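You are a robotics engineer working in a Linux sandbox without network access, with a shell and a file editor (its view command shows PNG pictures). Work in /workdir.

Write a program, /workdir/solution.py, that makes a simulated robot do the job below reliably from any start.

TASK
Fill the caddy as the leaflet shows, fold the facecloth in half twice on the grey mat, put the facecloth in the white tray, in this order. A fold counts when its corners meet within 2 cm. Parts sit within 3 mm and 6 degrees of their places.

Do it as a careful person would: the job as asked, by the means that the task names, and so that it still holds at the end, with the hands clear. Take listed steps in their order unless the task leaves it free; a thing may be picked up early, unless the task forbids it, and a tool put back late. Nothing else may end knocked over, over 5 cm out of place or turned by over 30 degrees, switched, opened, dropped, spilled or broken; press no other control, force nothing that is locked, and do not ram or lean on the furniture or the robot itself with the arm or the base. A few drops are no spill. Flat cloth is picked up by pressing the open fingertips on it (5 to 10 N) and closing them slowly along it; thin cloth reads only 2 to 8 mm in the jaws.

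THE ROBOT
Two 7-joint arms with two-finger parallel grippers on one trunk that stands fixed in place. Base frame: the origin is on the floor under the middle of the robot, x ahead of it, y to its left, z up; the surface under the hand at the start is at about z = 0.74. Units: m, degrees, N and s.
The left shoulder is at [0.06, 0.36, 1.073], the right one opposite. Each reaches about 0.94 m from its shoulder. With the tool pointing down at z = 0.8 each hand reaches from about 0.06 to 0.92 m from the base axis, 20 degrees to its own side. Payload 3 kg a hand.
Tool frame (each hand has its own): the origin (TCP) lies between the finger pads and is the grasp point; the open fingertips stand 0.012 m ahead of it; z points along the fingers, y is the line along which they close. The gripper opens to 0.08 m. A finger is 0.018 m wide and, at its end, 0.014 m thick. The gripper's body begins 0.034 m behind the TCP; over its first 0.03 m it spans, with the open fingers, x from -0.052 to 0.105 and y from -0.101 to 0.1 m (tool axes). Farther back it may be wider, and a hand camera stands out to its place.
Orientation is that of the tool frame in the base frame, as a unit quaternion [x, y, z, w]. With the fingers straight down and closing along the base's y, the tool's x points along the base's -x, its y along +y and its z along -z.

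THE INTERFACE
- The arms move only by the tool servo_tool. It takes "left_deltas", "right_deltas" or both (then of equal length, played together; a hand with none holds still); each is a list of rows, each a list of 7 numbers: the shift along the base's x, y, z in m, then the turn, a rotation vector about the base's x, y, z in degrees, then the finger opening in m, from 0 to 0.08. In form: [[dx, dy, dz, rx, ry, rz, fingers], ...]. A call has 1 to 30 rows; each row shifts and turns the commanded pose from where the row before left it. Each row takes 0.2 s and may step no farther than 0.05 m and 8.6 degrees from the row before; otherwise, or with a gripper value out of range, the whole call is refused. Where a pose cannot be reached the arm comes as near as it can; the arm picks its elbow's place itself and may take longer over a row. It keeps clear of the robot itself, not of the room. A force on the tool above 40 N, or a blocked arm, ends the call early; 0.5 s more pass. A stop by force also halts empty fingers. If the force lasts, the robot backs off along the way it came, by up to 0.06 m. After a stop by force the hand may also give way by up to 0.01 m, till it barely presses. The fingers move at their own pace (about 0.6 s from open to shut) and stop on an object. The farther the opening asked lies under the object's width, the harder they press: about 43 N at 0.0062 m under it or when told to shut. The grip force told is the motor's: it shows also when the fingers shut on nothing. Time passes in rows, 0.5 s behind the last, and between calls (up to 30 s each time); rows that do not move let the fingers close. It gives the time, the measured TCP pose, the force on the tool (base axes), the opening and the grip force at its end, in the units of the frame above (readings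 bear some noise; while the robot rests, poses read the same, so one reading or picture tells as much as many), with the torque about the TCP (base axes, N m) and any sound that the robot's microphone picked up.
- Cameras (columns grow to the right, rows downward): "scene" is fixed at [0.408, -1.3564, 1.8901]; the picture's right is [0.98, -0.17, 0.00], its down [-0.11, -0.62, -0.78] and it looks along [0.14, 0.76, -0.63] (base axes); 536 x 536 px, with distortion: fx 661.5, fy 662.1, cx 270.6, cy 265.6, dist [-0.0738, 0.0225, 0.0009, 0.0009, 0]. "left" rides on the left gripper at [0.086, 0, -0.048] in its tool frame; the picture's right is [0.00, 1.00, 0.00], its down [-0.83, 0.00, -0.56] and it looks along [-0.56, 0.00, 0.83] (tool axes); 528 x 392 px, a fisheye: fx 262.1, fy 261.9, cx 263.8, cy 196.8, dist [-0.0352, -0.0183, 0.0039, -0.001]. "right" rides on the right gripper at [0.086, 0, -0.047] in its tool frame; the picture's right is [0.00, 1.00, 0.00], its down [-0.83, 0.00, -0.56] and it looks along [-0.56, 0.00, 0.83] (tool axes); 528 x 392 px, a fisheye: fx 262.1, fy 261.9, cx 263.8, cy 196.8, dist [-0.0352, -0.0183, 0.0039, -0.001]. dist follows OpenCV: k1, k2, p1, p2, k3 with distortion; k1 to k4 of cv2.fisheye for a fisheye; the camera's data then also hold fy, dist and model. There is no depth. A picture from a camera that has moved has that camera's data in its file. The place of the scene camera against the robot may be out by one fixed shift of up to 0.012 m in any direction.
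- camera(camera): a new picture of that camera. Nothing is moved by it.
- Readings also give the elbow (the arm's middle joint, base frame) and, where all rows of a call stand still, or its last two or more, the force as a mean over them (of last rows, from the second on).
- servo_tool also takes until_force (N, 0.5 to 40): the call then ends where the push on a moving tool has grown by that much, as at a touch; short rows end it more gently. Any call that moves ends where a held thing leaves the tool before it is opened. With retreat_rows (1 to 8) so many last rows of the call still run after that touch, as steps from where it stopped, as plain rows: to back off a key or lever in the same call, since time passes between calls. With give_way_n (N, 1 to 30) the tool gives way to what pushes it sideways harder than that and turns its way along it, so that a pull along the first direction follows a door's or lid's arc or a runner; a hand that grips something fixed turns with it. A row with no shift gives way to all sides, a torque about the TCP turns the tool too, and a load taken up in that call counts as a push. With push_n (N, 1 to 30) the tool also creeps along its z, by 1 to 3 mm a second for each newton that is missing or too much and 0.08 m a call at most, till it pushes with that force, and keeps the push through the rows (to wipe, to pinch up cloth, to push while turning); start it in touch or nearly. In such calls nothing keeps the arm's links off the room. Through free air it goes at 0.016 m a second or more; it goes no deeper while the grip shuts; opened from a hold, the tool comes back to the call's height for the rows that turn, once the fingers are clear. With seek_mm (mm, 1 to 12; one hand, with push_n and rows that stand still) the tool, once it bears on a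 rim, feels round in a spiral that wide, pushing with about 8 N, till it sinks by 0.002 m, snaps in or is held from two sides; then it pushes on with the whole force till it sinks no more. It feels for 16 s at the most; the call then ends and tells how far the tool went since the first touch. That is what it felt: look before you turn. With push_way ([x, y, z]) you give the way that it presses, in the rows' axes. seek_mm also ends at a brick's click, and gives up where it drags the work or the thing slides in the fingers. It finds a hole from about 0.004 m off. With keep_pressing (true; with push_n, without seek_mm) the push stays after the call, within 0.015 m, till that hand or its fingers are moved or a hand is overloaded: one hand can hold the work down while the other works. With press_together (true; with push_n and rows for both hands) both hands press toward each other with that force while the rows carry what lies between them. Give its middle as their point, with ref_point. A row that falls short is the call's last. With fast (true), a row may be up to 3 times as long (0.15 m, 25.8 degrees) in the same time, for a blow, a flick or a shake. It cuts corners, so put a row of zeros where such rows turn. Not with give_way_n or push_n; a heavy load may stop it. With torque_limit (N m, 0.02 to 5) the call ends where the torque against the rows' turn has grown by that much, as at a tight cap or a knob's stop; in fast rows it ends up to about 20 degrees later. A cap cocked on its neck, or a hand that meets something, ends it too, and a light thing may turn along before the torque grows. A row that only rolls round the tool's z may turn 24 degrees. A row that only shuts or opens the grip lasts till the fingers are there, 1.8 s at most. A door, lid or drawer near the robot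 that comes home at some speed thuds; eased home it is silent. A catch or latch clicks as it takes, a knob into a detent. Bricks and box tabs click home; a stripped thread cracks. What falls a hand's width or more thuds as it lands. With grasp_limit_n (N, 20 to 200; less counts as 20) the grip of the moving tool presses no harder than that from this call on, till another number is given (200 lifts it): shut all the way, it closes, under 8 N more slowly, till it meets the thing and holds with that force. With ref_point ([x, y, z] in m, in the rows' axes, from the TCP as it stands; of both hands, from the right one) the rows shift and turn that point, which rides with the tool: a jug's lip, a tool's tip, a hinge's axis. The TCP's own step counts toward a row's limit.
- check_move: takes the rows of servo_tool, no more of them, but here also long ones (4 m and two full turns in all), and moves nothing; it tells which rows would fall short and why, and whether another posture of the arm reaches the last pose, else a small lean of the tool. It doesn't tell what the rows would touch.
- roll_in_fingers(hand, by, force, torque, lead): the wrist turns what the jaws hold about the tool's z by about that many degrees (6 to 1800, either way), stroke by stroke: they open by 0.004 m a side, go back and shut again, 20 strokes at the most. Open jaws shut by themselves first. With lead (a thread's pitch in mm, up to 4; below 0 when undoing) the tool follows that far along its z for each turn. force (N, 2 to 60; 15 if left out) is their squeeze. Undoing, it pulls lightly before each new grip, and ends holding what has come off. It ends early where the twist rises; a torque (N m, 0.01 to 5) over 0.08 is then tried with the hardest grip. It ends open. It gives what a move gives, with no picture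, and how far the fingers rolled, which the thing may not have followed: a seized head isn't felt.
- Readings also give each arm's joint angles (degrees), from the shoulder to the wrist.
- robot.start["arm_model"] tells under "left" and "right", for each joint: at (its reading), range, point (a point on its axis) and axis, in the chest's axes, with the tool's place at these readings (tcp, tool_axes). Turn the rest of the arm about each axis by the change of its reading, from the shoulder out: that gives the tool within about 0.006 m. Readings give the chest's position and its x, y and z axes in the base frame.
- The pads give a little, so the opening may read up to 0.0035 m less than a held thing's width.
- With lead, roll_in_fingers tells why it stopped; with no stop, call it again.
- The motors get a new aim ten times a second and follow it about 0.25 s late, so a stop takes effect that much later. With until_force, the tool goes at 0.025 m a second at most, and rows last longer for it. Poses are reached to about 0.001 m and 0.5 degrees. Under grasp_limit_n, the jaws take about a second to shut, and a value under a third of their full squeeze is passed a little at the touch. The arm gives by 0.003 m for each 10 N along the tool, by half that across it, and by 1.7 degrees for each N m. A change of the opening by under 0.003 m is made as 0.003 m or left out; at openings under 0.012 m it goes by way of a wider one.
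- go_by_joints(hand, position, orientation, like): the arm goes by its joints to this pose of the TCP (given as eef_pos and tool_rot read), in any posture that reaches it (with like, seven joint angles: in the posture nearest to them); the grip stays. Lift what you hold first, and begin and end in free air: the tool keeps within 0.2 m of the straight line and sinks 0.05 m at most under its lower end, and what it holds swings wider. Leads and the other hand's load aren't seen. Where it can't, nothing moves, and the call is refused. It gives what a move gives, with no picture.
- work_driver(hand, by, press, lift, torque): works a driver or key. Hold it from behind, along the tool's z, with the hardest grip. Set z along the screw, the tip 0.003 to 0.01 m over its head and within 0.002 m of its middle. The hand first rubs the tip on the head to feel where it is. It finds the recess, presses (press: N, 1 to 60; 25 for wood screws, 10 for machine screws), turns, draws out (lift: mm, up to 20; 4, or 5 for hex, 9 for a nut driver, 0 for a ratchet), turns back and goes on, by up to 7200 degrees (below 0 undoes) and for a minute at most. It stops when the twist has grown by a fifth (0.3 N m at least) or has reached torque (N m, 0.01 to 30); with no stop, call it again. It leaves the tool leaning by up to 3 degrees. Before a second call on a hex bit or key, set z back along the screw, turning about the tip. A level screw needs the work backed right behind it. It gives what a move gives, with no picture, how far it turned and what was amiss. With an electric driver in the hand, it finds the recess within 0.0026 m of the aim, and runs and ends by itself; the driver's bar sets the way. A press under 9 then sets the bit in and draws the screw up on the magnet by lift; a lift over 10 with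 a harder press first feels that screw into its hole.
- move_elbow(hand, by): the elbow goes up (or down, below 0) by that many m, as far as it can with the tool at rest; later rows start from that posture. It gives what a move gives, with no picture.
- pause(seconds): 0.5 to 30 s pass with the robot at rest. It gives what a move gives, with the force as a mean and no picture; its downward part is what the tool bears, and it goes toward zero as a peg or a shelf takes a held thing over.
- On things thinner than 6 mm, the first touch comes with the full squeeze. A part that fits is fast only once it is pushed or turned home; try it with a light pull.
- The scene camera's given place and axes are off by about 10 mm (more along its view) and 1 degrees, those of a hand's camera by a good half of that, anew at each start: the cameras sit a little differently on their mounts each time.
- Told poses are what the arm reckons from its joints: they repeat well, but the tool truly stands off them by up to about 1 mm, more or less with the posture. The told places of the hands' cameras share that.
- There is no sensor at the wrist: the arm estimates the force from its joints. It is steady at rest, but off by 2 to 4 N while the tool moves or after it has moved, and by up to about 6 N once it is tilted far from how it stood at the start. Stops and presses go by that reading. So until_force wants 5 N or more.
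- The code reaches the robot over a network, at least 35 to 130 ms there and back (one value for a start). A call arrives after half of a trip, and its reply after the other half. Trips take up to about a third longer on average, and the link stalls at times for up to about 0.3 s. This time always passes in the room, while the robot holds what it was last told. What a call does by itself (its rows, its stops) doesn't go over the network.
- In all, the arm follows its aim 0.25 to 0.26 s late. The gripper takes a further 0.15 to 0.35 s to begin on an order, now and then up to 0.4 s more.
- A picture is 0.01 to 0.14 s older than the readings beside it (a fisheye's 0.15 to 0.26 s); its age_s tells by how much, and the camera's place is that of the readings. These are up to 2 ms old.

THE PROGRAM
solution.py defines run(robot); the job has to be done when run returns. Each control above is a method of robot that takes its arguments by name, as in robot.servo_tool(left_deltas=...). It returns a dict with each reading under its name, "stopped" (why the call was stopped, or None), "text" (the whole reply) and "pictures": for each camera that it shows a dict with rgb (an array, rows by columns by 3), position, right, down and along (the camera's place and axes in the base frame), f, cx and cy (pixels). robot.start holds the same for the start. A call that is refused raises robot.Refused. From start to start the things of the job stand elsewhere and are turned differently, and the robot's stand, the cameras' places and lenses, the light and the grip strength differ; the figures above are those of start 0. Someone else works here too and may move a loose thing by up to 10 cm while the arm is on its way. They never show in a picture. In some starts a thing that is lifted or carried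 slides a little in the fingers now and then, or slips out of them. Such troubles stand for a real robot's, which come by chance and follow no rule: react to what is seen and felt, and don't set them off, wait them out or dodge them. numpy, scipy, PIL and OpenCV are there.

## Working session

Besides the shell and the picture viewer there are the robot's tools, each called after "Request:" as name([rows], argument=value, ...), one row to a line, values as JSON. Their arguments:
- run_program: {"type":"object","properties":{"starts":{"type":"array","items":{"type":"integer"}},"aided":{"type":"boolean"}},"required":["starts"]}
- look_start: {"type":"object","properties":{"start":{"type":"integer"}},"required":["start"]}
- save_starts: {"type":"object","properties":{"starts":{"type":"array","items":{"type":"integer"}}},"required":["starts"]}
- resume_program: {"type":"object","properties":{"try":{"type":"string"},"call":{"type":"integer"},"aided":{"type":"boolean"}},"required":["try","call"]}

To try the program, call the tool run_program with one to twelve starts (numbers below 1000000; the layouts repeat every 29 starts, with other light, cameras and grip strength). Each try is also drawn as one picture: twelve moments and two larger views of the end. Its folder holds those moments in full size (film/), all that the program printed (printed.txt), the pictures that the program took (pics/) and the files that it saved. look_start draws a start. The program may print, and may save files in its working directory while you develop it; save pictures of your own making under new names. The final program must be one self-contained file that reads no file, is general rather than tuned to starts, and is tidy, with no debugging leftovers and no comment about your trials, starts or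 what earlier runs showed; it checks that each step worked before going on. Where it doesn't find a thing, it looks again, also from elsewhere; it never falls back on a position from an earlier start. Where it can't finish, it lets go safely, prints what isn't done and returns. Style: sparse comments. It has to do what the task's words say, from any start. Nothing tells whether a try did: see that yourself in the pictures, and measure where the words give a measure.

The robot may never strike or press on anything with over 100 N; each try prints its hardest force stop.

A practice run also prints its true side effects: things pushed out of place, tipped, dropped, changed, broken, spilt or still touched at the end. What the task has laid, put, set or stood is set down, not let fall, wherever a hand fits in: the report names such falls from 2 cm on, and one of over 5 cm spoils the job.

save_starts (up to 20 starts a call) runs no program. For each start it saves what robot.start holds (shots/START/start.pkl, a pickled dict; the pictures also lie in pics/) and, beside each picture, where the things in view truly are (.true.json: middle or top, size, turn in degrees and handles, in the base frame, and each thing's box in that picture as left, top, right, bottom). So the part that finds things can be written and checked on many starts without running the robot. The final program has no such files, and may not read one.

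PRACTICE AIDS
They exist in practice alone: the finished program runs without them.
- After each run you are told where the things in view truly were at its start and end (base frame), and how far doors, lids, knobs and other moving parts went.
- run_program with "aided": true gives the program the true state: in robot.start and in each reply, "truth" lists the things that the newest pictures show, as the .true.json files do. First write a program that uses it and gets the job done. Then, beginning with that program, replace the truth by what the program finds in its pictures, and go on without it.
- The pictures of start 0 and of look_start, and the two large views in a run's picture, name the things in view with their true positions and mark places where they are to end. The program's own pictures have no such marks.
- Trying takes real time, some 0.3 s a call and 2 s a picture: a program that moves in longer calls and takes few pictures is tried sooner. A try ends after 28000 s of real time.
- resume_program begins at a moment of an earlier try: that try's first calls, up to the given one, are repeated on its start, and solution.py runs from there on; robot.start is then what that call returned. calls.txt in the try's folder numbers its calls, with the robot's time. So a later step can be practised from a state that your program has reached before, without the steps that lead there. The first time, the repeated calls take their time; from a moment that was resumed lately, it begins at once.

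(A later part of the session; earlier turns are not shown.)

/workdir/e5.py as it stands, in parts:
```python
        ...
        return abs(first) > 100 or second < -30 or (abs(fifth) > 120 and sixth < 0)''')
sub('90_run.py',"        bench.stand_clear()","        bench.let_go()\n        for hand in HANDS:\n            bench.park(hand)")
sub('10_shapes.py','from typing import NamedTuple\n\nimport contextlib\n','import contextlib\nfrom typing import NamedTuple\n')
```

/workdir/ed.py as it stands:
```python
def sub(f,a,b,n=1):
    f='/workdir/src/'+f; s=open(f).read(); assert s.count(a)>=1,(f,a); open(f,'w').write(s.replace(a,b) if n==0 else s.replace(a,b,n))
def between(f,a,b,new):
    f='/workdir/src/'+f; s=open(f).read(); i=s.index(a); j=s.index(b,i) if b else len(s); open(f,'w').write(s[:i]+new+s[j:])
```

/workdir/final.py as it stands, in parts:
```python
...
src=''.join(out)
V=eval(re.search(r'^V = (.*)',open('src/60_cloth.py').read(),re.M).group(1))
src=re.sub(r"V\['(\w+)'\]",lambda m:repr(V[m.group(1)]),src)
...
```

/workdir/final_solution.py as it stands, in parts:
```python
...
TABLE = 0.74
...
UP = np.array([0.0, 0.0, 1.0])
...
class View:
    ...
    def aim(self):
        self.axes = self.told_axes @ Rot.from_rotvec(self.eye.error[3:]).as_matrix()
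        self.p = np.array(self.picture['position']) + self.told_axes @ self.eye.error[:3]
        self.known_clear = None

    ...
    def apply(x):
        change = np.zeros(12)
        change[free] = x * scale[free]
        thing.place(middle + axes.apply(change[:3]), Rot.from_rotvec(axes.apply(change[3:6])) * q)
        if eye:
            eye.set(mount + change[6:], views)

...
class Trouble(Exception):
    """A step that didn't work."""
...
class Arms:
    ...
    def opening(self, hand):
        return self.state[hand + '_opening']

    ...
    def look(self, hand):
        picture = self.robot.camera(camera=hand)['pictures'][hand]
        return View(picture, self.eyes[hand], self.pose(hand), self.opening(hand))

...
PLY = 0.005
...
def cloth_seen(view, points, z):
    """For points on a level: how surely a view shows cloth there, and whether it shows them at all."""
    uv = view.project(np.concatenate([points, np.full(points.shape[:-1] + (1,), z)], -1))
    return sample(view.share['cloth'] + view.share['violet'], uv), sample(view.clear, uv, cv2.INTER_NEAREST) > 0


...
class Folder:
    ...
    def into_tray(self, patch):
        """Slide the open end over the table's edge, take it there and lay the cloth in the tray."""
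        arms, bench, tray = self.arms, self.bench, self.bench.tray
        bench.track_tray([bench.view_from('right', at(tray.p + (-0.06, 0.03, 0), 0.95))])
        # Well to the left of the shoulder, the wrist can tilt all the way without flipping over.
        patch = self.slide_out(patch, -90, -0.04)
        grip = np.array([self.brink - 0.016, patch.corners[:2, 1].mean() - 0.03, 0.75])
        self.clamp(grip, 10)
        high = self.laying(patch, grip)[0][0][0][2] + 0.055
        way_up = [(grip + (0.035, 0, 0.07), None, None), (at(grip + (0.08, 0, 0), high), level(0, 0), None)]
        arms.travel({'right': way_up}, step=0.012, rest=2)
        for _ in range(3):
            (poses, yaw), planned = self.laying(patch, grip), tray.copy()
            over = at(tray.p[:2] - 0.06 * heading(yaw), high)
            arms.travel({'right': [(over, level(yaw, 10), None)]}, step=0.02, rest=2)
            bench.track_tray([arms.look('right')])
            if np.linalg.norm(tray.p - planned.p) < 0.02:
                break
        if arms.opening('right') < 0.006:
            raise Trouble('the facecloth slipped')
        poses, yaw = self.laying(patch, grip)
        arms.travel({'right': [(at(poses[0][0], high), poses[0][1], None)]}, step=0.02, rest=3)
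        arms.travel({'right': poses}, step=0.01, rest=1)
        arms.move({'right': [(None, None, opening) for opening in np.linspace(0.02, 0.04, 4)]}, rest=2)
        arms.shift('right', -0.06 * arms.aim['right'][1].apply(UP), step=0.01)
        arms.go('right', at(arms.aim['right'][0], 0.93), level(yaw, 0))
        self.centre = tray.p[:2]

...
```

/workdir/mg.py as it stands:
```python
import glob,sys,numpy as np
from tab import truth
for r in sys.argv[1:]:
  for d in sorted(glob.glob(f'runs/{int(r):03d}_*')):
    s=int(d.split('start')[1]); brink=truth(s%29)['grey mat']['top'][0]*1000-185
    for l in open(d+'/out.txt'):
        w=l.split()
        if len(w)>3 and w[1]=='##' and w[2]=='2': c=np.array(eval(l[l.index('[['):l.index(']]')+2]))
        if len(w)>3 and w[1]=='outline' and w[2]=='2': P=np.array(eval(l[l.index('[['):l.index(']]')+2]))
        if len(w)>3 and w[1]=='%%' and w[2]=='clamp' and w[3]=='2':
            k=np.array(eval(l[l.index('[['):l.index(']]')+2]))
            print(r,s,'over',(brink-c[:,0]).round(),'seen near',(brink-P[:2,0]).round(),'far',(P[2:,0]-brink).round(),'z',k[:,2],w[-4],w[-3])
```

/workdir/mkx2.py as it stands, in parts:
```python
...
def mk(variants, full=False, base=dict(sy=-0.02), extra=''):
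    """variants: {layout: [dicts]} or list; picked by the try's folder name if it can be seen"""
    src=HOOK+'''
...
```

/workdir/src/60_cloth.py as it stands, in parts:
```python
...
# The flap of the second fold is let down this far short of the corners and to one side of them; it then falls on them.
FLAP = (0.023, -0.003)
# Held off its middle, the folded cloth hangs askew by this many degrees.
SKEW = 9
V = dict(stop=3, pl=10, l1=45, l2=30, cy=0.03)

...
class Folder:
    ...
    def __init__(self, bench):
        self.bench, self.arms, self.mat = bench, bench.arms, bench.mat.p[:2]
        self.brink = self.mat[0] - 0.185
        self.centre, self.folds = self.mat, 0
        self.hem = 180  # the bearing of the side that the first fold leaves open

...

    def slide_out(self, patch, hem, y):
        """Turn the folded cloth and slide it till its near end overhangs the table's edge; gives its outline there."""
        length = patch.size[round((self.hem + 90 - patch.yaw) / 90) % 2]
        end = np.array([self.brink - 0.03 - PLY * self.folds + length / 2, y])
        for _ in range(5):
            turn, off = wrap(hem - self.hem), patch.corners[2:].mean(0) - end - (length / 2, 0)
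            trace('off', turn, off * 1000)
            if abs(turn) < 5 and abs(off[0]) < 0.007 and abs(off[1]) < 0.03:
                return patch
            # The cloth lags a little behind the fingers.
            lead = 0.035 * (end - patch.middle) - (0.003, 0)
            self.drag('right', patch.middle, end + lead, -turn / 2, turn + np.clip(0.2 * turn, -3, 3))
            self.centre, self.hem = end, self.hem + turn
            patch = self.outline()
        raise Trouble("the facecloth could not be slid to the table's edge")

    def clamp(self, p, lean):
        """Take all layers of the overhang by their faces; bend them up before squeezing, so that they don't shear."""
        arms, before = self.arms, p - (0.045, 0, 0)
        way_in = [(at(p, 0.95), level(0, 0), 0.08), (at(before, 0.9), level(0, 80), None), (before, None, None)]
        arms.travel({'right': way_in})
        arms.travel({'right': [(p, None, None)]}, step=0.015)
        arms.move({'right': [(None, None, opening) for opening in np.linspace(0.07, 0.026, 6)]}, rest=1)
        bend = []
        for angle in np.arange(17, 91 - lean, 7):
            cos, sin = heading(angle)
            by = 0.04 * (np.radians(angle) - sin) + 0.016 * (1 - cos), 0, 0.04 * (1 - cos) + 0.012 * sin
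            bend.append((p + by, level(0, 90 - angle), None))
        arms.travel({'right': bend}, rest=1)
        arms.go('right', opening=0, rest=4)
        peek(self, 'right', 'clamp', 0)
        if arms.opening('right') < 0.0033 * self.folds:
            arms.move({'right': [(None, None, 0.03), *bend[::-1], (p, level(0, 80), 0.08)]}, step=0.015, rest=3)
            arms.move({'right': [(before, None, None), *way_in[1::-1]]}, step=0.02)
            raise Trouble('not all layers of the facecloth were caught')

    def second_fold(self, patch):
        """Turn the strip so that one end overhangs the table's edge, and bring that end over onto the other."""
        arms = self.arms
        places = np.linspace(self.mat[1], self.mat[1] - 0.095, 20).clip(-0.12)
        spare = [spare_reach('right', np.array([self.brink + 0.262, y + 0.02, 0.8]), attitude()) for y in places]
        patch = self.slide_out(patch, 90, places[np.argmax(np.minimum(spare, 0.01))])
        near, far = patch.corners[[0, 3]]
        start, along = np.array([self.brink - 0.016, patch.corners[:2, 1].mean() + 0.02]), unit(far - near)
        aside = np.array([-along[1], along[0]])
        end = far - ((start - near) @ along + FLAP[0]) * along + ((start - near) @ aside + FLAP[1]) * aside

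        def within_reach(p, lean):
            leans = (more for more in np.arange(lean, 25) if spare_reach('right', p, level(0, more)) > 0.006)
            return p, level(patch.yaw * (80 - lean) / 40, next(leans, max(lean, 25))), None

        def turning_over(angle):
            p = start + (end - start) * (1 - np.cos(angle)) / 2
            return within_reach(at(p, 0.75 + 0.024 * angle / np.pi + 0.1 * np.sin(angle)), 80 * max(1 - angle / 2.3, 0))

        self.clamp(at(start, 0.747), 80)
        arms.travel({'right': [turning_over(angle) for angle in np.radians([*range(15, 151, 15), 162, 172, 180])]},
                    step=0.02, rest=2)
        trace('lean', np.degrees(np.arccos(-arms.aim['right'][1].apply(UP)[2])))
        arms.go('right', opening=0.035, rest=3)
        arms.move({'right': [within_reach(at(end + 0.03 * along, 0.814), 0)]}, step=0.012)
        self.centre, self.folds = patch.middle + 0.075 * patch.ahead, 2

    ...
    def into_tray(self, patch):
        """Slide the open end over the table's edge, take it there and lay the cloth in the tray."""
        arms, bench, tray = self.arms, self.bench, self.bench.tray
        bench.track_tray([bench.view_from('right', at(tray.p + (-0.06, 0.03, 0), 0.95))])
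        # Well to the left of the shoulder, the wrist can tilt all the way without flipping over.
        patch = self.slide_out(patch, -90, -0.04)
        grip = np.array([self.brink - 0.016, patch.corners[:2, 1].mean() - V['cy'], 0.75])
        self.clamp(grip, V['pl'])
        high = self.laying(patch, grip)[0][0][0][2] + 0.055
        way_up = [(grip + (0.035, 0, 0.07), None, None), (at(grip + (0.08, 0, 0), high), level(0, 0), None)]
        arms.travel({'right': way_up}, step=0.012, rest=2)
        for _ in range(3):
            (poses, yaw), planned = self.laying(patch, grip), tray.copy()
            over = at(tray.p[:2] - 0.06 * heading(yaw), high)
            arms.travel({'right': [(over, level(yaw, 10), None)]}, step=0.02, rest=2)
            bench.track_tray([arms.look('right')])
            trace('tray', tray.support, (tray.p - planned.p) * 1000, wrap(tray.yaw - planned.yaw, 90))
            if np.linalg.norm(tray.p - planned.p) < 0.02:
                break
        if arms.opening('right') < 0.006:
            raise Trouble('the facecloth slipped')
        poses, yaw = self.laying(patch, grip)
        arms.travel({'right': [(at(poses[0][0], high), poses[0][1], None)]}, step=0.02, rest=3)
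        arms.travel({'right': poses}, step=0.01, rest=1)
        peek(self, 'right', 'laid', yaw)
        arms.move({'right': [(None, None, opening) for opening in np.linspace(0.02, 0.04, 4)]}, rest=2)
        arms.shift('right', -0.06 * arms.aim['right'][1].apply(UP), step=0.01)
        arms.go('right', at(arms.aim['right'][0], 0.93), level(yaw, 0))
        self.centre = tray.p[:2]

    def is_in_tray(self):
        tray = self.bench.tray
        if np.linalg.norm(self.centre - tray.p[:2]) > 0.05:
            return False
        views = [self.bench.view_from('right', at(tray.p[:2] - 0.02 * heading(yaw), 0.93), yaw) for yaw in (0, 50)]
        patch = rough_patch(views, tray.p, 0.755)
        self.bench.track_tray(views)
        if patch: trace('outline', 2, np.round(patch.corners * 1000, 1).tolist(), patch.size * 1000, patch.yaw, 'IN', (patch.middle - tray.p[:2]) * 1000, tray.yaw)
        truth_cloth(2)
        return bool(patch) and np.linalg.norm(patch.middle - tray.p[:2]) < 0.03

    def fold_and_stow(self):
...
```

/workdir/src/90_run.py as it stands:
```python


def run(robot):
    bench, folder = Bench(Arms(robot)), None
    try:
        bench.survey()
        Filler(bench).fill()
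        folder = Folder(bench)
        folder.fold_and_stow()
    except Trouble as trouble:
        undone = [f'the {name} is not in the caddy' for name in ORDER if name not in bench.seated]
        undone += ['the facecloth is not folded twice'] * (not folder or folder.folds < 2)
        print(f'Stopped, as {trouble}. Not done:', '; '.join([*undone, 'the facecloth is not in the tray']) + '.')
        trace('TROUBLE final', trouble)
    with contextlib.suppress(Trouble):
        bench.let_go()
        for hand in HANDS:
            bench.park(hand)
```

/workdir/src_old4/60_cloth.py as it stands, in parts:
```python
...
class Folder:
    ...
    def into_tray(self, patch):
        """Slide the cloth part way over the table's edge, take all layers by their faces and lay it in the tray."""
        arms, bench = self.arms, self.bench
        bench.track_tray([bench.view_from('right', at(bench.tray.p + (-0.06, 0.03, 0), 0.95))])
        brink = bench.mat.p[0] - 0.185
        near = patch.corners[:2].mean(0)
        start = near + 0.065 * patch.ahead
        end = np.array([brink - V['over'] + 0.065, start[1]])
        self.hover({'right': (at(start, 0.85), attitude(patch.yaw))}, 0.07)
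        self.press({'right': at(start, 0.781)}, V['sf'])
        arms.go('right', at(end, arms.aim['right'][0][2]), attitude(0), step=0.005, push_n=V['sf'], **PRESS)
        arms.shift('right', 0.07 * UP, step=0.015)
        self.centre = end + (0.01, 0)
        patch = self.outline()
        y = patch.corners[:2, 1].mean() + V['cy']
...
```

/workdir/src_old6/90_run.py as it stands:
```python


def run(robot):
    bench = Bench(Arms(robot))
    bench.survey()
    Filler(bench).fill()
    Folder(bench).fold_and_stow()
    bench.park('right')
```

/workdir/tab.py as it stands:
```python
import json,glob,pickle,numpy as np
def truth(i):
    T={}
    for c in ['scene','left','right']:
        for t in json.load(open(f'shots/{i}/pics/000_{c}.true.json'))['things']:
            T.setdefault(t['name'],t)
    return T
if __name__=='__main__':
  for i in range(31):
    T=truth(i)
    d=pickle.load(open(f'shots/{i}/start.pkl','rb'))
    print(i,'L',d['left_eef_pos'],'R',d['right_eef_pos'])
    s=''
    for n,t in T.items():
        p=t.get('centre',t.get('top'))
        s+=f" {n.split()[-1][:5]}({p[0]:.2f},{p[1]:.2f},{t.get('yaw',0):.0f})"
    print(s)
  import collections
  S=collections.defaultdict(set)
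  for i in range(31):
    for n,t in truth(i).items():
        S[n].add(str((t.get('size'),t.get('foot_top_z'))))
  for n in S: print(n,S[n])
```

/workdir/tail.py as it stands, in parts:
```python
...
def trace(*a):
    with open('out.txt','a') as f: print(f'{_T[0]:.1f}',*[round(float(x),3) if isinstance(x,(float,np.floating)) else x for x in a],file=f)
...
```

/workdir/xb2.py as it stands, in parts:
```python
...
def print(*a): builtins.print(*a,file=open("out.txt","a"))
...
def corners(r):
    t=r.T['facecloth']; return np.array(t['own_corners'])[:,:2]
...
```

```bash
cd /workdir; grep -h " IN " runs/09[26]*/out.txt | sed 's/.*\]\] //' | cut -c1-60 | tr '\n' ';'; python3 - <<'E'
from ed import *
sub('60_cloth.py',"V = dict(stop=3, pl=10, l1=45, l2=30, cy=0.03)","V = dict(stop=3, lo=0.026, ov=0.045)")
sub('60_cloth.py',"V['pl']","10"); sub('60_cloth.py',"V['l1']","45"); sub('60_cloth.py',"V['l2']","30",0); sub('60_cloth.py',"V['cy']","0.03")
sub('60_cloth.py',"np.linspace(0.07, 0.026, 6)","np.linspace(0.07, V['lo'], 6)")
sub('60_cloth.py',"def slide_out(self, patch, hem, y):","def slide_out(self, patch, hem, y, overhang):")
sub('60_cloth.py',"self.brink - 0.03 - PLY * self.folds + length / 2","self.brink - overhang - min(0.005 * self.misses, 0.01) + length / 2")
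sub('60_cloth.py',"abs(off[0]) < 0.007 and","-0.007 < off[0] < 0.005 and")
sub('60_cloth.py',"self.slide_out(patch, 90, places[np.argmax(np.minimum(spare, 0.01))])","self.slide_out(patch, 90, places[np.argmax(np.minimum(spare, 0.01))], 0.035)")
sub('60_cloth.py',"self.slide_out(patch, -90, -0.04)","self.slide_out(patch, -90, -0.04, V['ov'] + V.get('ov2', 0) * self.misses)")
sub('60_cloth.py',"self.centre, self.folds = self.mat, 0\n","self.centre, self.folds, self.misses = self.mat, 0, 0\n")
sub('60_cloth.py',"""        grip = np.array([self.brink - 0.016, patch.corners[:2, 1].mean() - 0.03, 0.75])""","""        near = patch.corners[:2].mean(0)
        grip = np.array([min(self.brink - 0.016, near[0] + 0.03), near[1] - 0.03, 0.75])""")
sub('60_cloth.py',"""        if arms.opening('right') < 0.0033 * self.folds:
""","""        if arms.opening('right') < 0.0033 * self.folds or (bend and self.layer_left(p)):
            self.misses += 1
""")
sub('60_cloth.py',"""            raise Trouble('not all layers of the facecloth were caught')
""","""            raise Trouble('not all layers of the facecloth were caught')
        self.misses = 0

    def layer_left(self, p):
        \"\"\"Whether a layer still lies over the table's edge, beside the hand that has bent the others up.\"\"\"
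        points = np.linspace((self.brink - 0.008, p[1] - 0.04), (self.brink - 0.008, p[1] - 0.015), 8)
        share, seen = cloth_seen(self.arms.look('right'), points, TABLE)
        return (share * seen).mean() > 0.3
""")
sub('60_cloth.py',"""        return bool(patch) and np.linalg.norm(patch.middle - tray.p[:2]) < 0.03
""","""        if patch and patch.size.max() > 0.18:
            raise Trouble('the facecloth does not lie neatly')
        return bool(patch) and np.linalg.norm(patch.middle - tray.p[:2]) < 0.03
""")
sub('90_run.py',"'the facecloth is not in the tray'","'the facecloth is not neatly in the tray'")
sub('60_cloth.py',"trace('lean', np.degrees(np.arccos(-arms.aim['right'][1].apply(UP)[2])))\n        ","")
from mkx2 import mk
mk({322:dict(lo=.026),324:dict(lo=.03),326:dict(lo=.026),328:dict(lo=.03),335:dict(lo=.034),338:dict(lo=.034),343:dict(ov=.024,ov2=.012,lo=.03),344:dict(ov=.02,ov2=.015,lo=.03)},base=dict(snap=0,quit=0,n=7))
E
```

```text
[152. 140.] 0.0 IN [-3.9 -1. ] 0.536;[159.1 149. ] -6.911 IN [1.1 1.1] 0.554;[158.  150.4] -3.691 IN [-2.4  1.7] 2.612;[154.8 148.8] -7.125 IN [-0.9  0.9] -1.718;[155.9 148.5] -20.854 IN [-2.5  2.8] 73.547;[156.4 146.2] -8.881 IN [-2.1  0.8] -7.149;[156. 144.] 0.0 IN [-2.4 -0. ] 5.782;[157.6 148.6] -12.095 IN [-3.4  3.6] -5.913;[157.6 144.1] -36.469 IN [2.2 0.2] 62.313;[164.3 148.5] -7.431 IN [2.4 0.1] -2.382;[156.6 142.9] 1.848 IN [4.4 5. ] 11.274;[154.8 143.2] 5.528 IN [10.6  1.6] 22.289;[184.3 164.6] -26.565 IN [ 21.  -20.1] 74.321;[153.  138.1] 1.685 IN [10.3 -0.2] 15.619;[153.  144.1] 7.595 IN [6.  6.7] 18.454;[157.4 144.9] -26.565 IN [12.3 -2.5] -11.594;[152.3 145.4] -7.125 IN [ 4.1 -0.5] 0.204;[152. 144.] 0.0 IN [9.3 4.2] 13.782;
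```

Request:
run_program(starts=[322,324,326,328,335,338,343,344], aided=true)

```text
start 322: the program ran to its end; ended at 229 s after 96 calls; force stops 0; side effects: none; picture: runs/097_start322/film.png
truly, at the start (base frame, m): manicure caddy middle [0.776, 0.211, 0.752], turned -96.0 degrees; hand mist bottle middle [0.568, 0.383, 0.783], turned 156.0 degrees; cotton pad jar middle [0.571, 0.227, 0.765], turned 38.0 degrees; buffer block middle [0.747, 0.382, 0.782], turned 96.0 degrees; hand balm tub middle [0.645, 0.261, 0.766], turned 168.0 degrees; finger bowl middle [0.561, 0.314, 0.757], turned -100.0 degrees; cuticle oil dropper middle [0.657, 0.135, 0.775], turned 173.0 degrees; scrubbing brush middle [0.562, 0.109, 0.752], turned -53.0 degrees; wooden jar lid middle [0.581, -0.396, 0.753], turned -5.0 degrees; facecloth middle [0.739, -0.105, 0.743], its own corners [[0.591, 0.05, 0.743], [0.594, -0.252, 0.743], [0.878, -0.254, 0.743], [0.874, 0.047, 0.744]], 100% lying open; grey mat top [0.695, -0.11, 0.74], turned -90.0 degrees; tray top [0.822, -0.437, 0.744], turned -79.0 degrees; white tray middle [0.822, -0.437, 0.755], turned -79.0 degrees
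truly, at the end (base frame, m): manicure caddy middle [0.776, 0.211, 0.752], turned -96.0 degrees; hand mist bottle middle [0.568, 0.383, 0.783], turned 156.0 degrees; cotton pad jar middle [0.571, 0.227, 0.765], turned 38.0 degrees; buffer block middle [0.747, 0.382, 0.782], turned 96.0 degrees; hand balm tub middle [0.645, 0.261, 0.766], turned 168.0 degrees; finger bowl middle [0.561, 0.314, 0.757], turned -100.0 degrees; cuticle oil dropper middle [0.657, 0.135, 0.775], turned 173.0 degrees; scrubbing brush middle [0.562, 0.109, 0.752], turned -53.0 degrees; wooden jar lid middle [0.581, -0.396, 0.753], turned -5.0 degrees; facecloth middle [0.819, -0.439, 0.757], its own corners [[0.752, -0.517, 0.752], [0.746, -0.513, 0.76], [0.757, -0.507, 0.766], [0.761, -0.508, 0.747]], 27% lying open; grey mat top [0.695, -0.11, 0.74], turned -90.0 degrees; tray top [0.822, -0.437, 0.744], turned -79.0 degrees; white tray middle [0.822, -0.437, 0.755], turned -79.0 degrees

start 324: the program ran to its end; ended at 240 s after 97 calls; force stops 0; side effects: none; picture: runs/097_start324/film.png
truly, at the start (base frame, m): manicure caddy middle [0.818, 0.366, 0.752], turned -85.0 degrees; hand mist bottle middle [0.643, 0.298, 0.783], turned 116.0 degrees; cotton pad jar middle [0.635, 0.431, 0.765], turned -77.0 degrees; buffer block middle [0.594, 0.527, 0.782], turned -106.0 degrees; hand balm tub middle [0.557, 0.369, 0.766], turned -144.0 degrees; finger bowl middle [0.58, 0.612, 0.757], turned 117.0 degrees; cuticle oil dropper middle [0.561, 0.285, 0.775], turned 55.0 degrees; scrubbing brush middle [0.808, 0.573, 0.752], turned -81.0 degrees; wooden jar lid middle [0.584, -0.189, 0.753], turned -175.0 degrees; facecloth middle [0.741, 0.045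, 0.743], its own corners [[0.599, 0.205, 0.743], [0.59, -0.096, 0.743], [0.873, -0.11, 0.743], [0.882, 0.191, 0.744]], 100% lying open; grey mat top [0.695, 0.04, 0.74], turned -90.0 degrees; tray top [0.77, -0.32, 0.744], turned -68.0 degrees; white tray middle [0.77, -0.32, 0.755], turned -68.0 degrees
truly, at the end (base frame, m): manicure caddy middle [0.818, 0.366, 0.752], turned -85.0 degrees; hand mist bottle middle [0.643, 0.298, 0.783], turned 116.0 degrees; cotton pad jar middle [0.635, 0.431, 0.765], turned -77.0 degrees; buffer block middle [0.594, 0.527, 0.782], turned -106.0 degrees; hand balm tub middle [0.557, 0.369, 0.766], turned -144.0 degrees; finger bowl middle [0.58, 0.612, 0.757], turned 117.0 degrees; cuticle oil dropper middle [0.561, 0.285, 0.775], turned 55.0 degrees; scrubbing brush middle [0.808, 0.573, 0.752], turned -81.0 degrees; wooden jar lid middle [0.584, -0.189, 0.753], turned -175.0 degrees; facecloth middle [0.767, -0.321, 0.756], its own corners [[0.715, -0.411, 0.752], [0.707, -0.405, 0.76], [0.719, -0.399, 0.765], [0.724, -0.401, 0.747]], 28% lying open; grey mat top [0.695, 0.04, 0.74], turned -90.0 degrees; tray top [0.77, -0.32, 0.744], turned -68.0 degrees; white tray middle [0.77, -0.32, 0.755], turned -68.0 degrees

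start 326: the program ran to its end; ended at 234 s after 96 calls; force stops 0; side effects: none; picture: runs/097_start326/film.png
truly, at the start (base frame, m): manicure caddy middle [0.803, 0.163, 0.752], turned 81.0 degrees; hand mist bottle middle [0.731, 0.386, 0.783], turned -117.0 degrees; cotton pad jar middle [0.666, 0.211, 0.765], turned 91.0 degrees; buffer block middle [0.659, 0.341, 0.782], turned -15.0 degrees; hand balm tub middle [0.634, 0.101, 0.766], turned 119.0 degrees; finger bowl middle [0.569, 0.308, 0.757], turned 112.0 degrees; cuticle oil dropper middle [0.639, 0.275, 0.775], turned -141.0 degrees; scrubbing brush middle [0.569, 0.164, 0.752], turned -78.0 degrees; wooden jar lid middle [0.664, -0.465, 0.753], turned 122.0 degrees; facecloth middle [0.719, -0.202, 0.743], its own corners [[0.572, -0.046, 0.743], [0.573, -0.347, 0.743], [0.856, -0.352, 0.743], [0.856, -0.051, 0.744]], 100% lying open; grey mat top [0.695, -0.16, 0.74], turned -90.0 degrees; tray top [0.84, -0.488, 0.744], turned -106.0 degrees
truly, at the end (base frame, m): manicure caddy middle [0.803, 0.163, 0.752], turned 81.0 degrees; hand mist bottle middle [0.731, 0.386, 0.783], turned -117.0 degrees; cotton pad jar middle [0.666, 0.211, 0.765], turned 91.0 degrees; buffer block middle [0.659, 0.341, 0.782], turned -15.0 degrees; hand balm tub middle [0.634, 0.101, 0.766], turned 119.0 degrees; finger bowl middle [0.569, 0.308, 0.757], turned 112.0 degrees; cuticle oil dropper middle [0.639, 0.275, 0.775], turned -141.0 degrees; scrubbing brush middle [0.569, 0.164, 0.752], turned -78.0 degrees; wooden jar lid middle [0.664, -0.465, 0.753], turned 122.0 degrees; facecloth middle [0.839, -0.487, 0.756], its own corners [[0.744, -0.525, 0.753], [0.742, -0.52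, 0.761], [0.755, -0.523, 0.765], [0.753, -0.52, 0.747]], 27% lying open; grey mat top [0.695, -0.16, 0.74], turned -90.0 degrees; tray top [0.84, -0.488, 0.744], turned -106.0 degrees; white tray middle [0.84, -0.488, 0.755], turned -106.0 degrees

start 328: the program ran to its end; ended at 227 s after 96 calls; force stops 0; side effects: none; picture: runs/097_start328/film.png
truly, at the start (base frame, m): manicure caddy middle [0.823, 0.326, 0.752], turned 90.0 degrees; hand mist bottle middle [0.581, 0.398, 0.783], turned 177.0 degrees; cotton pad jar middle [0.674, 0.418, 0.765], turned -111.0 degrees; buffer block middle [0.714, 0.274, 0.782], turned 125.0 degrees; hand balm tub middle [0.787, 0.144, 0.766], turned -58.0 degrees; finger bowl middle [0.676, 0.145, 0.757], turned 105.0 degrees; cuticle oil dropper middle [0.591, 0.186, 0.775], turned -161.0 degrees; scrubbing brush middle [0.592, 0.309, 0.752], turned 111.0 degrees; wooden jar lid middle [0.555, -0.436, 0.753], turned -141.0 degrees; facecloth middle [0.734, -0.079, 0.743], its own corners [[0.598, 0.086, 0.743], [0.578, -0.214, 0.743], [0.861, -0.238, 0.743], [0.88, 0.062, 0.744]], 100% lying open; grey mat top [0.695, -0.06, 0.74], turned -90.0 degrees; tray top [0.739, -0.363, 0.744], turned -74.0 degrees; white tray middle [0.739, -0.363, 0.755], turned -74.0 degrees
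truly, at the end (base frame, m): manicure caddy middle [0.823, 0.326, 0.752], turned 90.0 degrees; hand mist bottle middle [0.581, 0.398, 0.783], turned 177.0 degrees; cotton pad jar middle [0.674, 0.418, 0.765], turned -111.0 degrees; buffer block middle [0.714, 0.274, 0.782], turned 125.0 degrees; hand balm tub middle [0.787, 0.144, 0.766], turned -58.0 degrees; finger bowl middle [0.676, 0.145, 0.757], turned 105.0 degrees; cuticle oil dropper middle [0.591, 0.186, 0.775], turned -161.0 degrees; scrubbing brush middle [0.592, 0.309, 0.752], turned 111.0 degrees; wooden jar lid middle [0.555, -0.436, 0.753], turned -141.0 degrees; facecloth middle [0.738, -0.366, 0.756], its own corners [[0.673, -0.446, 0.753], [0.67, -0.439, 0.761], [0.681, -0.437, 0.766], [0.68, -0.438, 0.747]], 27% lying open; grey mat top [0.695, -0.06, 0.74], turned -90.0 degrees; tray top [0.739, -0.363, 0.744], turned -74.0 degrees; white tray middle [0.739, -0.363, 0.755], turned -74.0 degrees

start 335: the program ran to its end; ended at 226 s after 95 calls; force stops 0; side effects: none; picture: runs/097_start335/film.png
truly, at the start (base frame, m): manicure caddy middle [0.752, 0.221, 0.752], turned 92.0 degrees; hand mist bottle middle [0.841, 0.385, 0.783], turned 78.0 degrees; cotton pad jar middle [0.812, 0.491, 0.765], turned -120.0 degrees; buffer block middle [0.749, 0.4, 0.782], turned 4.0 degrees; hand balm tub middle [0.564, 0.354, 0.766], turned 49.0 degrees; finger bowl middle [0.578, 0.503, 0.757], turned -29.0 degrees; cuticle oil dropper middle [0.62, 0.294, 0.775], turned -128.0 degrees; scrubbing brush middle [0.598, 0.151, 0.752], turned 126.0 degrees; wooden jar lid middle [0.593, -0.416, 0.753], turned -78.0 degrees; facecloth middle [0.707, -0.082, 0.743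], its own corners [[0.543, 0.056, 0.743], [0.579, -0.243, 0.743], [0.861, -0.215, 0.743], [0.826, 0.083, 0.744]], 100% lying open; grey mat top [0.695, -0.06, 0.74], turned -90.0 degrees; tray top [0.788, -0.383, 0.744], turned -72.0 degrees
truly, at the end (base frame, m): manicure caddy middle [0.752, 0.221, 0.752], turned 92.0 degrees; hand mist bottle middle [0.841, 0.385, 0.783], turned 78.0 degrees; cotton pad jar middle [0.812, 0.491, 0.765], turned -120.0 degrees; buffer block middle [0.749, 0.4, 0.782], turned 4.0 degrees; hand balm tub middle [0.564, 0.354, 0.766], turned 49.0 degrees; finger bowl middle [0.578, 0.503, 0.757], turned -29.0 degrees; cuticle oil dropper middle [0.62, 0.294, 0.775], turned -128.0 degrees; scrubbing brush middle [0.598, 0.151, 0.752], turned 126.0 degrees; wooden jar lid middle [0.593, -0.416, 0.753], turned -78.0 degrees; facecloth middle [0.789, -0.384, 0.756], its own corners [[0.732, -0.469, 0.753], [0.73, -0.467, 0.761], [0.741, -0.462, 0.765], [0.736, -0.462, 0.747]], 27% lying open; grey mat top [0.695, -0.06, 0.74], turned -90.0 degrees; tray top [0.788, -0.383, 0.744], turned -72.0 degrees; white tray middle [0.788, -0.383, 0.755], turned -72.0 degrees

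start 338: the program ran to its end; ended at 235 s after 96 calls; force stops 0; side effects: none; picture: runs/097_start338/film.png
truly, at the start (base frame, m): manicure caddy middle [0.801, 0.151, 0.752], turned -94.0 degrees; hand mist bottle middle [0.829, 0.358, 0.783], turned 142.0 degrees; cotton pad jar middle [0.59, 0.208, 0.765], turned -98.0 degrees; buffer block middle [0.675, 0.191, 0.782], turned -67.0 degrees; hand balm tub middle [0.643, 0.285, 0.766], turned -86.0 degrees; finger bowl middle [0.515, 0.296, 0.757], turned 120.0 degrees; cuticle oil dropper middle [0.714, 0.328, 0.775], turned 121.0 degrees; scrubbing brush middle [0.621, 0.051, 0.752], turned -73.0 degrees; wooden jar lid middle [0.615, -0.397, 0.753], turned 50.0 degrees; facecloth middle [0.713, -0.152, 0.743], its own corners [[0.592, 0.024, 0.743], [0.547, -0.273, 0.743], [0.826, -0.321, 0.743], [0.87, -0.023, 0.744]], 100% lying open; grey mat top [0.695, -0.16, 0.74], turned -90.0 degrees; tray top [0.792, -0.474, 0.744], turned -102.0 degrees; manicure leaflet middle [1.032, 0.021, 0.873], turned -101.0 degrees
truly, at the end (base frame, m): manicure caddy middle [0.801, 0.151, 0.752], turned -94.0 degrees; hand mist bottle middle [0.829, 0.358, 0.783], turned 142.0 degrees; cotton pad jar middle [0.59, 0.208, 0.765], turned -98.0 degrees; buffer block middle [0.675, 0.191, 0.782], turned -67.0 degrees; hand balm tub middle [0.643, 0.285, 0.766], turned -86.0 degrees; finger bowl middle [0.515, 0.296, 0.757], turned 120.0 degrees; cuticle oil dropper middle [0.714, 0.328, 0.775], turned 121.0 degrees; scrubbing brush middle [0.618, 0.061, 0.752], turned -80.0 degrees; wooden jar lid middle [0.615, -0.397, 0.753], turned 50.0 degrees; facecloth middle [0.792, -0.478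, 0.756], its own corners [[0.699, -0.518, 0.753], [0.696, -0.512, 0.761], [0.708, -0.513, 0.766], [0.708, -0.515, 0.747]], 28% lying open; grey mat top [0.695, -0.16, 0.74], turned -90.0 degrees; tray top [0.792, -0.474, 0.744], turned -102.0 degrees; white tray middle [0.792, -0.474, 0.755], turned -102.0 degrees

start 343: the program ran to its end; ended at 256 s after 107 calls; force stops 0; side effects: none; picture: runs/097_start343/film.png
truly, at the start (base frame, m): manicure caddy middle [0.789, 0.262, 0.752], turned -85.0 degrees; hand mist bottle middle [0.596, 0.359, 0.783], turned -112.0 degrees; cotton pad jar middle [0.663, 0.27, 0.765], turned -13.0 degrees; buffer block middle [0.675, 0.187, 0.782], turned -11.0 degrees; hand balm tub middle [0.564, 0.215, 0.766], turned -46.0 degrees; finger bowl middle [0.746, 0.45, 0.757], turned -36.0 degrees; cuticle oil dropper middle [0.542, 0.35, 0.775], turned -130.0 degrees; scrubbing brush middle [0.635, 0.107, 0.752], turned 130.0 degrees; wooden jar lid middle [0.54, -0.427, 0.753], turned -79.0 degrees; facecloth middle [0.716, -0.131, 0.743], its own corners [[0.558, 0.013, 0.743], [0.581, -0.287, 0.743], [0.864, -0.271, 0.743], [0.841, 0.029, 0.744]], 100% lying open; grey mat top [0.695, -0.11, 0.74], turned -90.0 degrees; tray top [0.709, -0.396, 0.744], turned -90.0 degrees; white tray middle [0.709, -0.396, 0.755], turned -90.0 degrees
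truly, at the end (base frame, m): manicure caddy middle [0.789, 0.262, 0.752], turned -85.0 degrees; hand mist bottle middle [0.596, 0.359, 0.783], turned -112.0 degrees; cotton pad jar middle [0.663, 0.27, 0.765], turned -13.0 degrees; buffer block middle [0.675, 0.187, 0.782], turned -11.0 degrees; hand balm tub middle [0.564, 0.215, 0.766], turned -46.0 degrees; finger bowl middle [0.746, 0.45, 0.757], turned -36.0 degrees; cuticle oil dropper middle [0.542, 0.35, 0.775], turned -130.0 degrees; scrubbing brush middle [0.635, 0.107, 0.752], turned 130.0 degrees; wooden jar lid middle [0.54, -0.427, 0.753], turned -79.0 degrees; facecloth middle [0.706, -0.397, 0.756], its own corners [[0.626, -0.46, 0.752], [0.623, -0.457, 0.761], [0.634, -0.457, 0.766], [0.635, -0.453, 0.747]], 28% lying open; grey mat top [0.695, -0.11, 0.74], turned -90.0 degrees; tray top [0.709, -0.396, 0.744], turned -90.0 degrees; white tray middle [0.709, -0.396, 0.755], turned -90.0 degrees

start 344: the program ran to its end; ended at 282 s after 115 calls; force stops 0; side effects: none; picture: runs/097_start344/film.png
truly, at the start (base frame, m): manicure caddy middle [0.776, 0.332, 0.752], turned -97.0 degrees; hand mist bottle middle [0.64, 0.391, 0.783], turned 154.0 degrees; cotton pad jar middle [0.832, 0.083, 0.765], turned 73.0 degrees; buffer block middle [0.632, 0.154, 0.782], turned 178.0 degrees; hand balm tub middle [0.56, 0.09, 0.766], turned -67.0 degrees; finger bowl middle [0.567, 0.406, 0.757], turned 118.0 degrees; cuticle oil dropper middle [0.582, 0.29, 0.775], turned 141.0 degrees; scrubbing brush middle [0.586, 0.219, 0.752], turned -179.0 degrees; wooden jar lid middle [0.539, -0.348, 0.753], turned -177.0 degrees; facecloth middle [0.675, -0.118, 0.743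], its own corners [[0.522, 0.032, 0.743], [0.535, -0.269, 0.743], [0.819, -0.262, 0.743], [0.805, 0.038, 0.744]], 100% lying open; grey mat top [0.695, -0.11, 0.74], turned -90.0 degrees; tray top [0.731, -0.43, 0.744], turned -77.0 degrees; white tray middle [0.731, -0.43, 0.755], turned -77.0 degrees
truly, at the end (base frame, m): manicure caddy middle [0.776, 0.332, 0.752], turned -97.0 degrees; hand mist bottle middle [0.64, 0.391, 0.783], turned 154.0 degrees; cotton pad jar middle [0.832, 0.083, 0.765], turned 73.0 degrees; buffer block middle [0.632, 0.154, 0.782], turned 178.0 degrees; hand balm tub middle [0.56, 0.09, 0.766], turned -67.0 degrees; cuticle oil dropper middle [0.582, 0.29, 0.775], turned 141.0 degrees; scrubbing brush middle [0.586, 0.219, 0.752], turned -179.0 degrees; wooden jar lid middle [0.539, -0.348, 0.753], turned -177.0 degrees; facecloth middle [0.732, -0.433, 0.756], its own corners [[0.663, -0.509, 0.752], [0.656, -0.501, 0.761], [0.667, -0.498, 0.765], [0.673, -0.504, 0.747]], 28% lying open; grey mat top [0.695, -0.11, 0.74], turned -90.0 degrees; tray top [0.731, -0.43, 0.744], turned -77.0 degrees; white tray middle [0.731, -0.43, 0.755], turned -77.0 degrees
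```

```bash
cd /workdir; python3 sd.py 97; python3 mg.py 97
```

```text
322 lo:.026 L-14,4 R-7,3 L4,13 R2,7 op5.1 =(-13,4)(-11,14)(-6,4)M18 t75 =(-12,5)(-12,15)(-7,8)M19 t72 op8.9
    TRAY(-1,1) =(-8,10)(-4,15)(1,4)M16 t75
324 lo:.03 L-11,6 R-10,4 L5,11 R3,10 op4.8 =(-11,6)(-7,17)(-7,2)M18 t71 =(-11,6)(-6,17)(-6,8)M18 t71 op8.9
    TRAY(-2,2) =(-7,11)(1,17)(3,4)M17 t75
326 lo:.026 L-13,3 R-5,2 L3,12 R1,5 op5.0 =(-12,4)(-10,12)(-8,1)M16 t74 =(-11,5)(-11,12)(-8,4)M16 t72 op9.0
    TRAY(3,4) =(-8,7)(-4,10)(-2,-3)M13 t74
328 lo:.03 L-12,4 R-4,3 L3,11 R1,4 op5.3 =(-12,5)(-11,9)(-8,-2)M14 t73 =(-11,6)(-11,12)(-9,5)M16 t71 op9.9
    TRAY(3,2) =(-7,8)(0,10)(1,-1)M12 t72
335 lo:.034 L-12,3 R-4,2 L1,12 R0,5 op5.3 =(-11,2)(-11,6)(-7,-3)M13 t73 =(-11,5)(-13,10)(-10,3)M16 t72 op9.9
    TRAY(4,3) =(-6,5)(-4,7)(-1,-5)M12 t72
338 lo:.034 L-13,2 R-5,2 L2,12 R0,4 op4.9 =(-12,3)(-10,10)(-8,-1)M14 t72 =(-11,5)(-11,13)(-9,6)M17 t72 op9.4
    TRAY(4,-1) =(-6,7)(-2,12)(2,1)M12 t72
343 ov:.024,ov2:.012,lo:.03 L-13,3 R-4,3 L3,12 R1,4 op5.1 =(-12,4)(-10,12)(-8,1)M16 t72 =(-11,3)(-11,9)(-9,-3)M14 t71 op5.5 !!201.6 TROUBLE not all layers of the facecloth were caught =(-7,8)(-10,19)(-11,9)M21 t71 op9.2
    TRAY(0,4) =(-8,8)(-5,12)(-4,1)M13 t72
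344 ov:.02,ov2:.015,lo:.03 L-13,3 R-3,3 L3,12 R1,4 op5.5 =(-12,4)(-7,13)(-6,4)M15 t72 =(-10,3)(-7,12)(-6,3)M14 t71 op4.5 !!211.1 TROUBLE not all layers of the facecloth were caught =(-10,3)(-5,12)(-6,3)M13 t71 =(-10,5)(-7,16)(-7,8)M17 t70 op10.0
    TRAY(3,1) =(-5,10)(4,17)(6,6)M17 t74
97 322 over [30. 40. 33. 25.] seen near [43. 40.] far [115. 112.] z [21 34 27  6] 8.9 44.6
97 324 over [31. 42. 33. 25.] seen near [44. 42.] far [113. 110.] z [22 35 25  5] 8.9 42.0
97 326 over [32. 39. 31. 27.] seen near [40. 39.] far [116. 117.] z [19 30 23  6] 9.0 38.1
97 328 over [34. 40. 33. 28.] seen near [42. 40.] far [111. 114.] z [23 31 25 10] 9.9 28.0
97 335 over [34. 39. 32. 29.] seen near [42. 40.] far [110. 114.] z [19 29 23  9] 9.9 26.5
97 338 over [33. 41. 34. 28.] seen near [44. 42.] far [111. 112.] z [23 33 26 10] 9.4 40.9
97 343 over [16. 22. 10. 13.] seen near [18. 19.] far [139. 138.] z [ -5   8   6 -53] 5.5 30.7
97 343 over [29. 40. 30. 21.] seen near [35. 36.] far [119. 120.] z [14 27 22  1] 9.2 30.6
97 344 over [11. 20. 11.  8.] seen near [15. 18.] far [140. 142.] z [-47   1  -1 -52] 4.5 23.7
97 344 over [31. 42. 34. 26.] seen near [45. 41.] far [114. 112.] z [20 31 27  6] 10.0 22.9
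```

```bash
cd /workdir; python3 - <<'E'
from ed import *
sub('60_cloth.py',"V = dict(stop=3, lo=0.026, ov=0.045)","V = dict(stop=3)")
sub('60_cloth.py',"V['lo']","0.03")
sub('60_cloth.py',"V['ov'] + V.get('ov2', 0) * self.misses","0.045")
sub('60_cloth.py',"FLAP = (0.023, -0.003)","FLAP = (0.025, -0.003)")
from mkx2 import mk
mk({},full=True,base={})
print([s%29 for s in range(2001,2013)])
E
```

```text
[0, 1, 2, 3, 4, 5, 6, 7, 8, 9, 10, 11]
```

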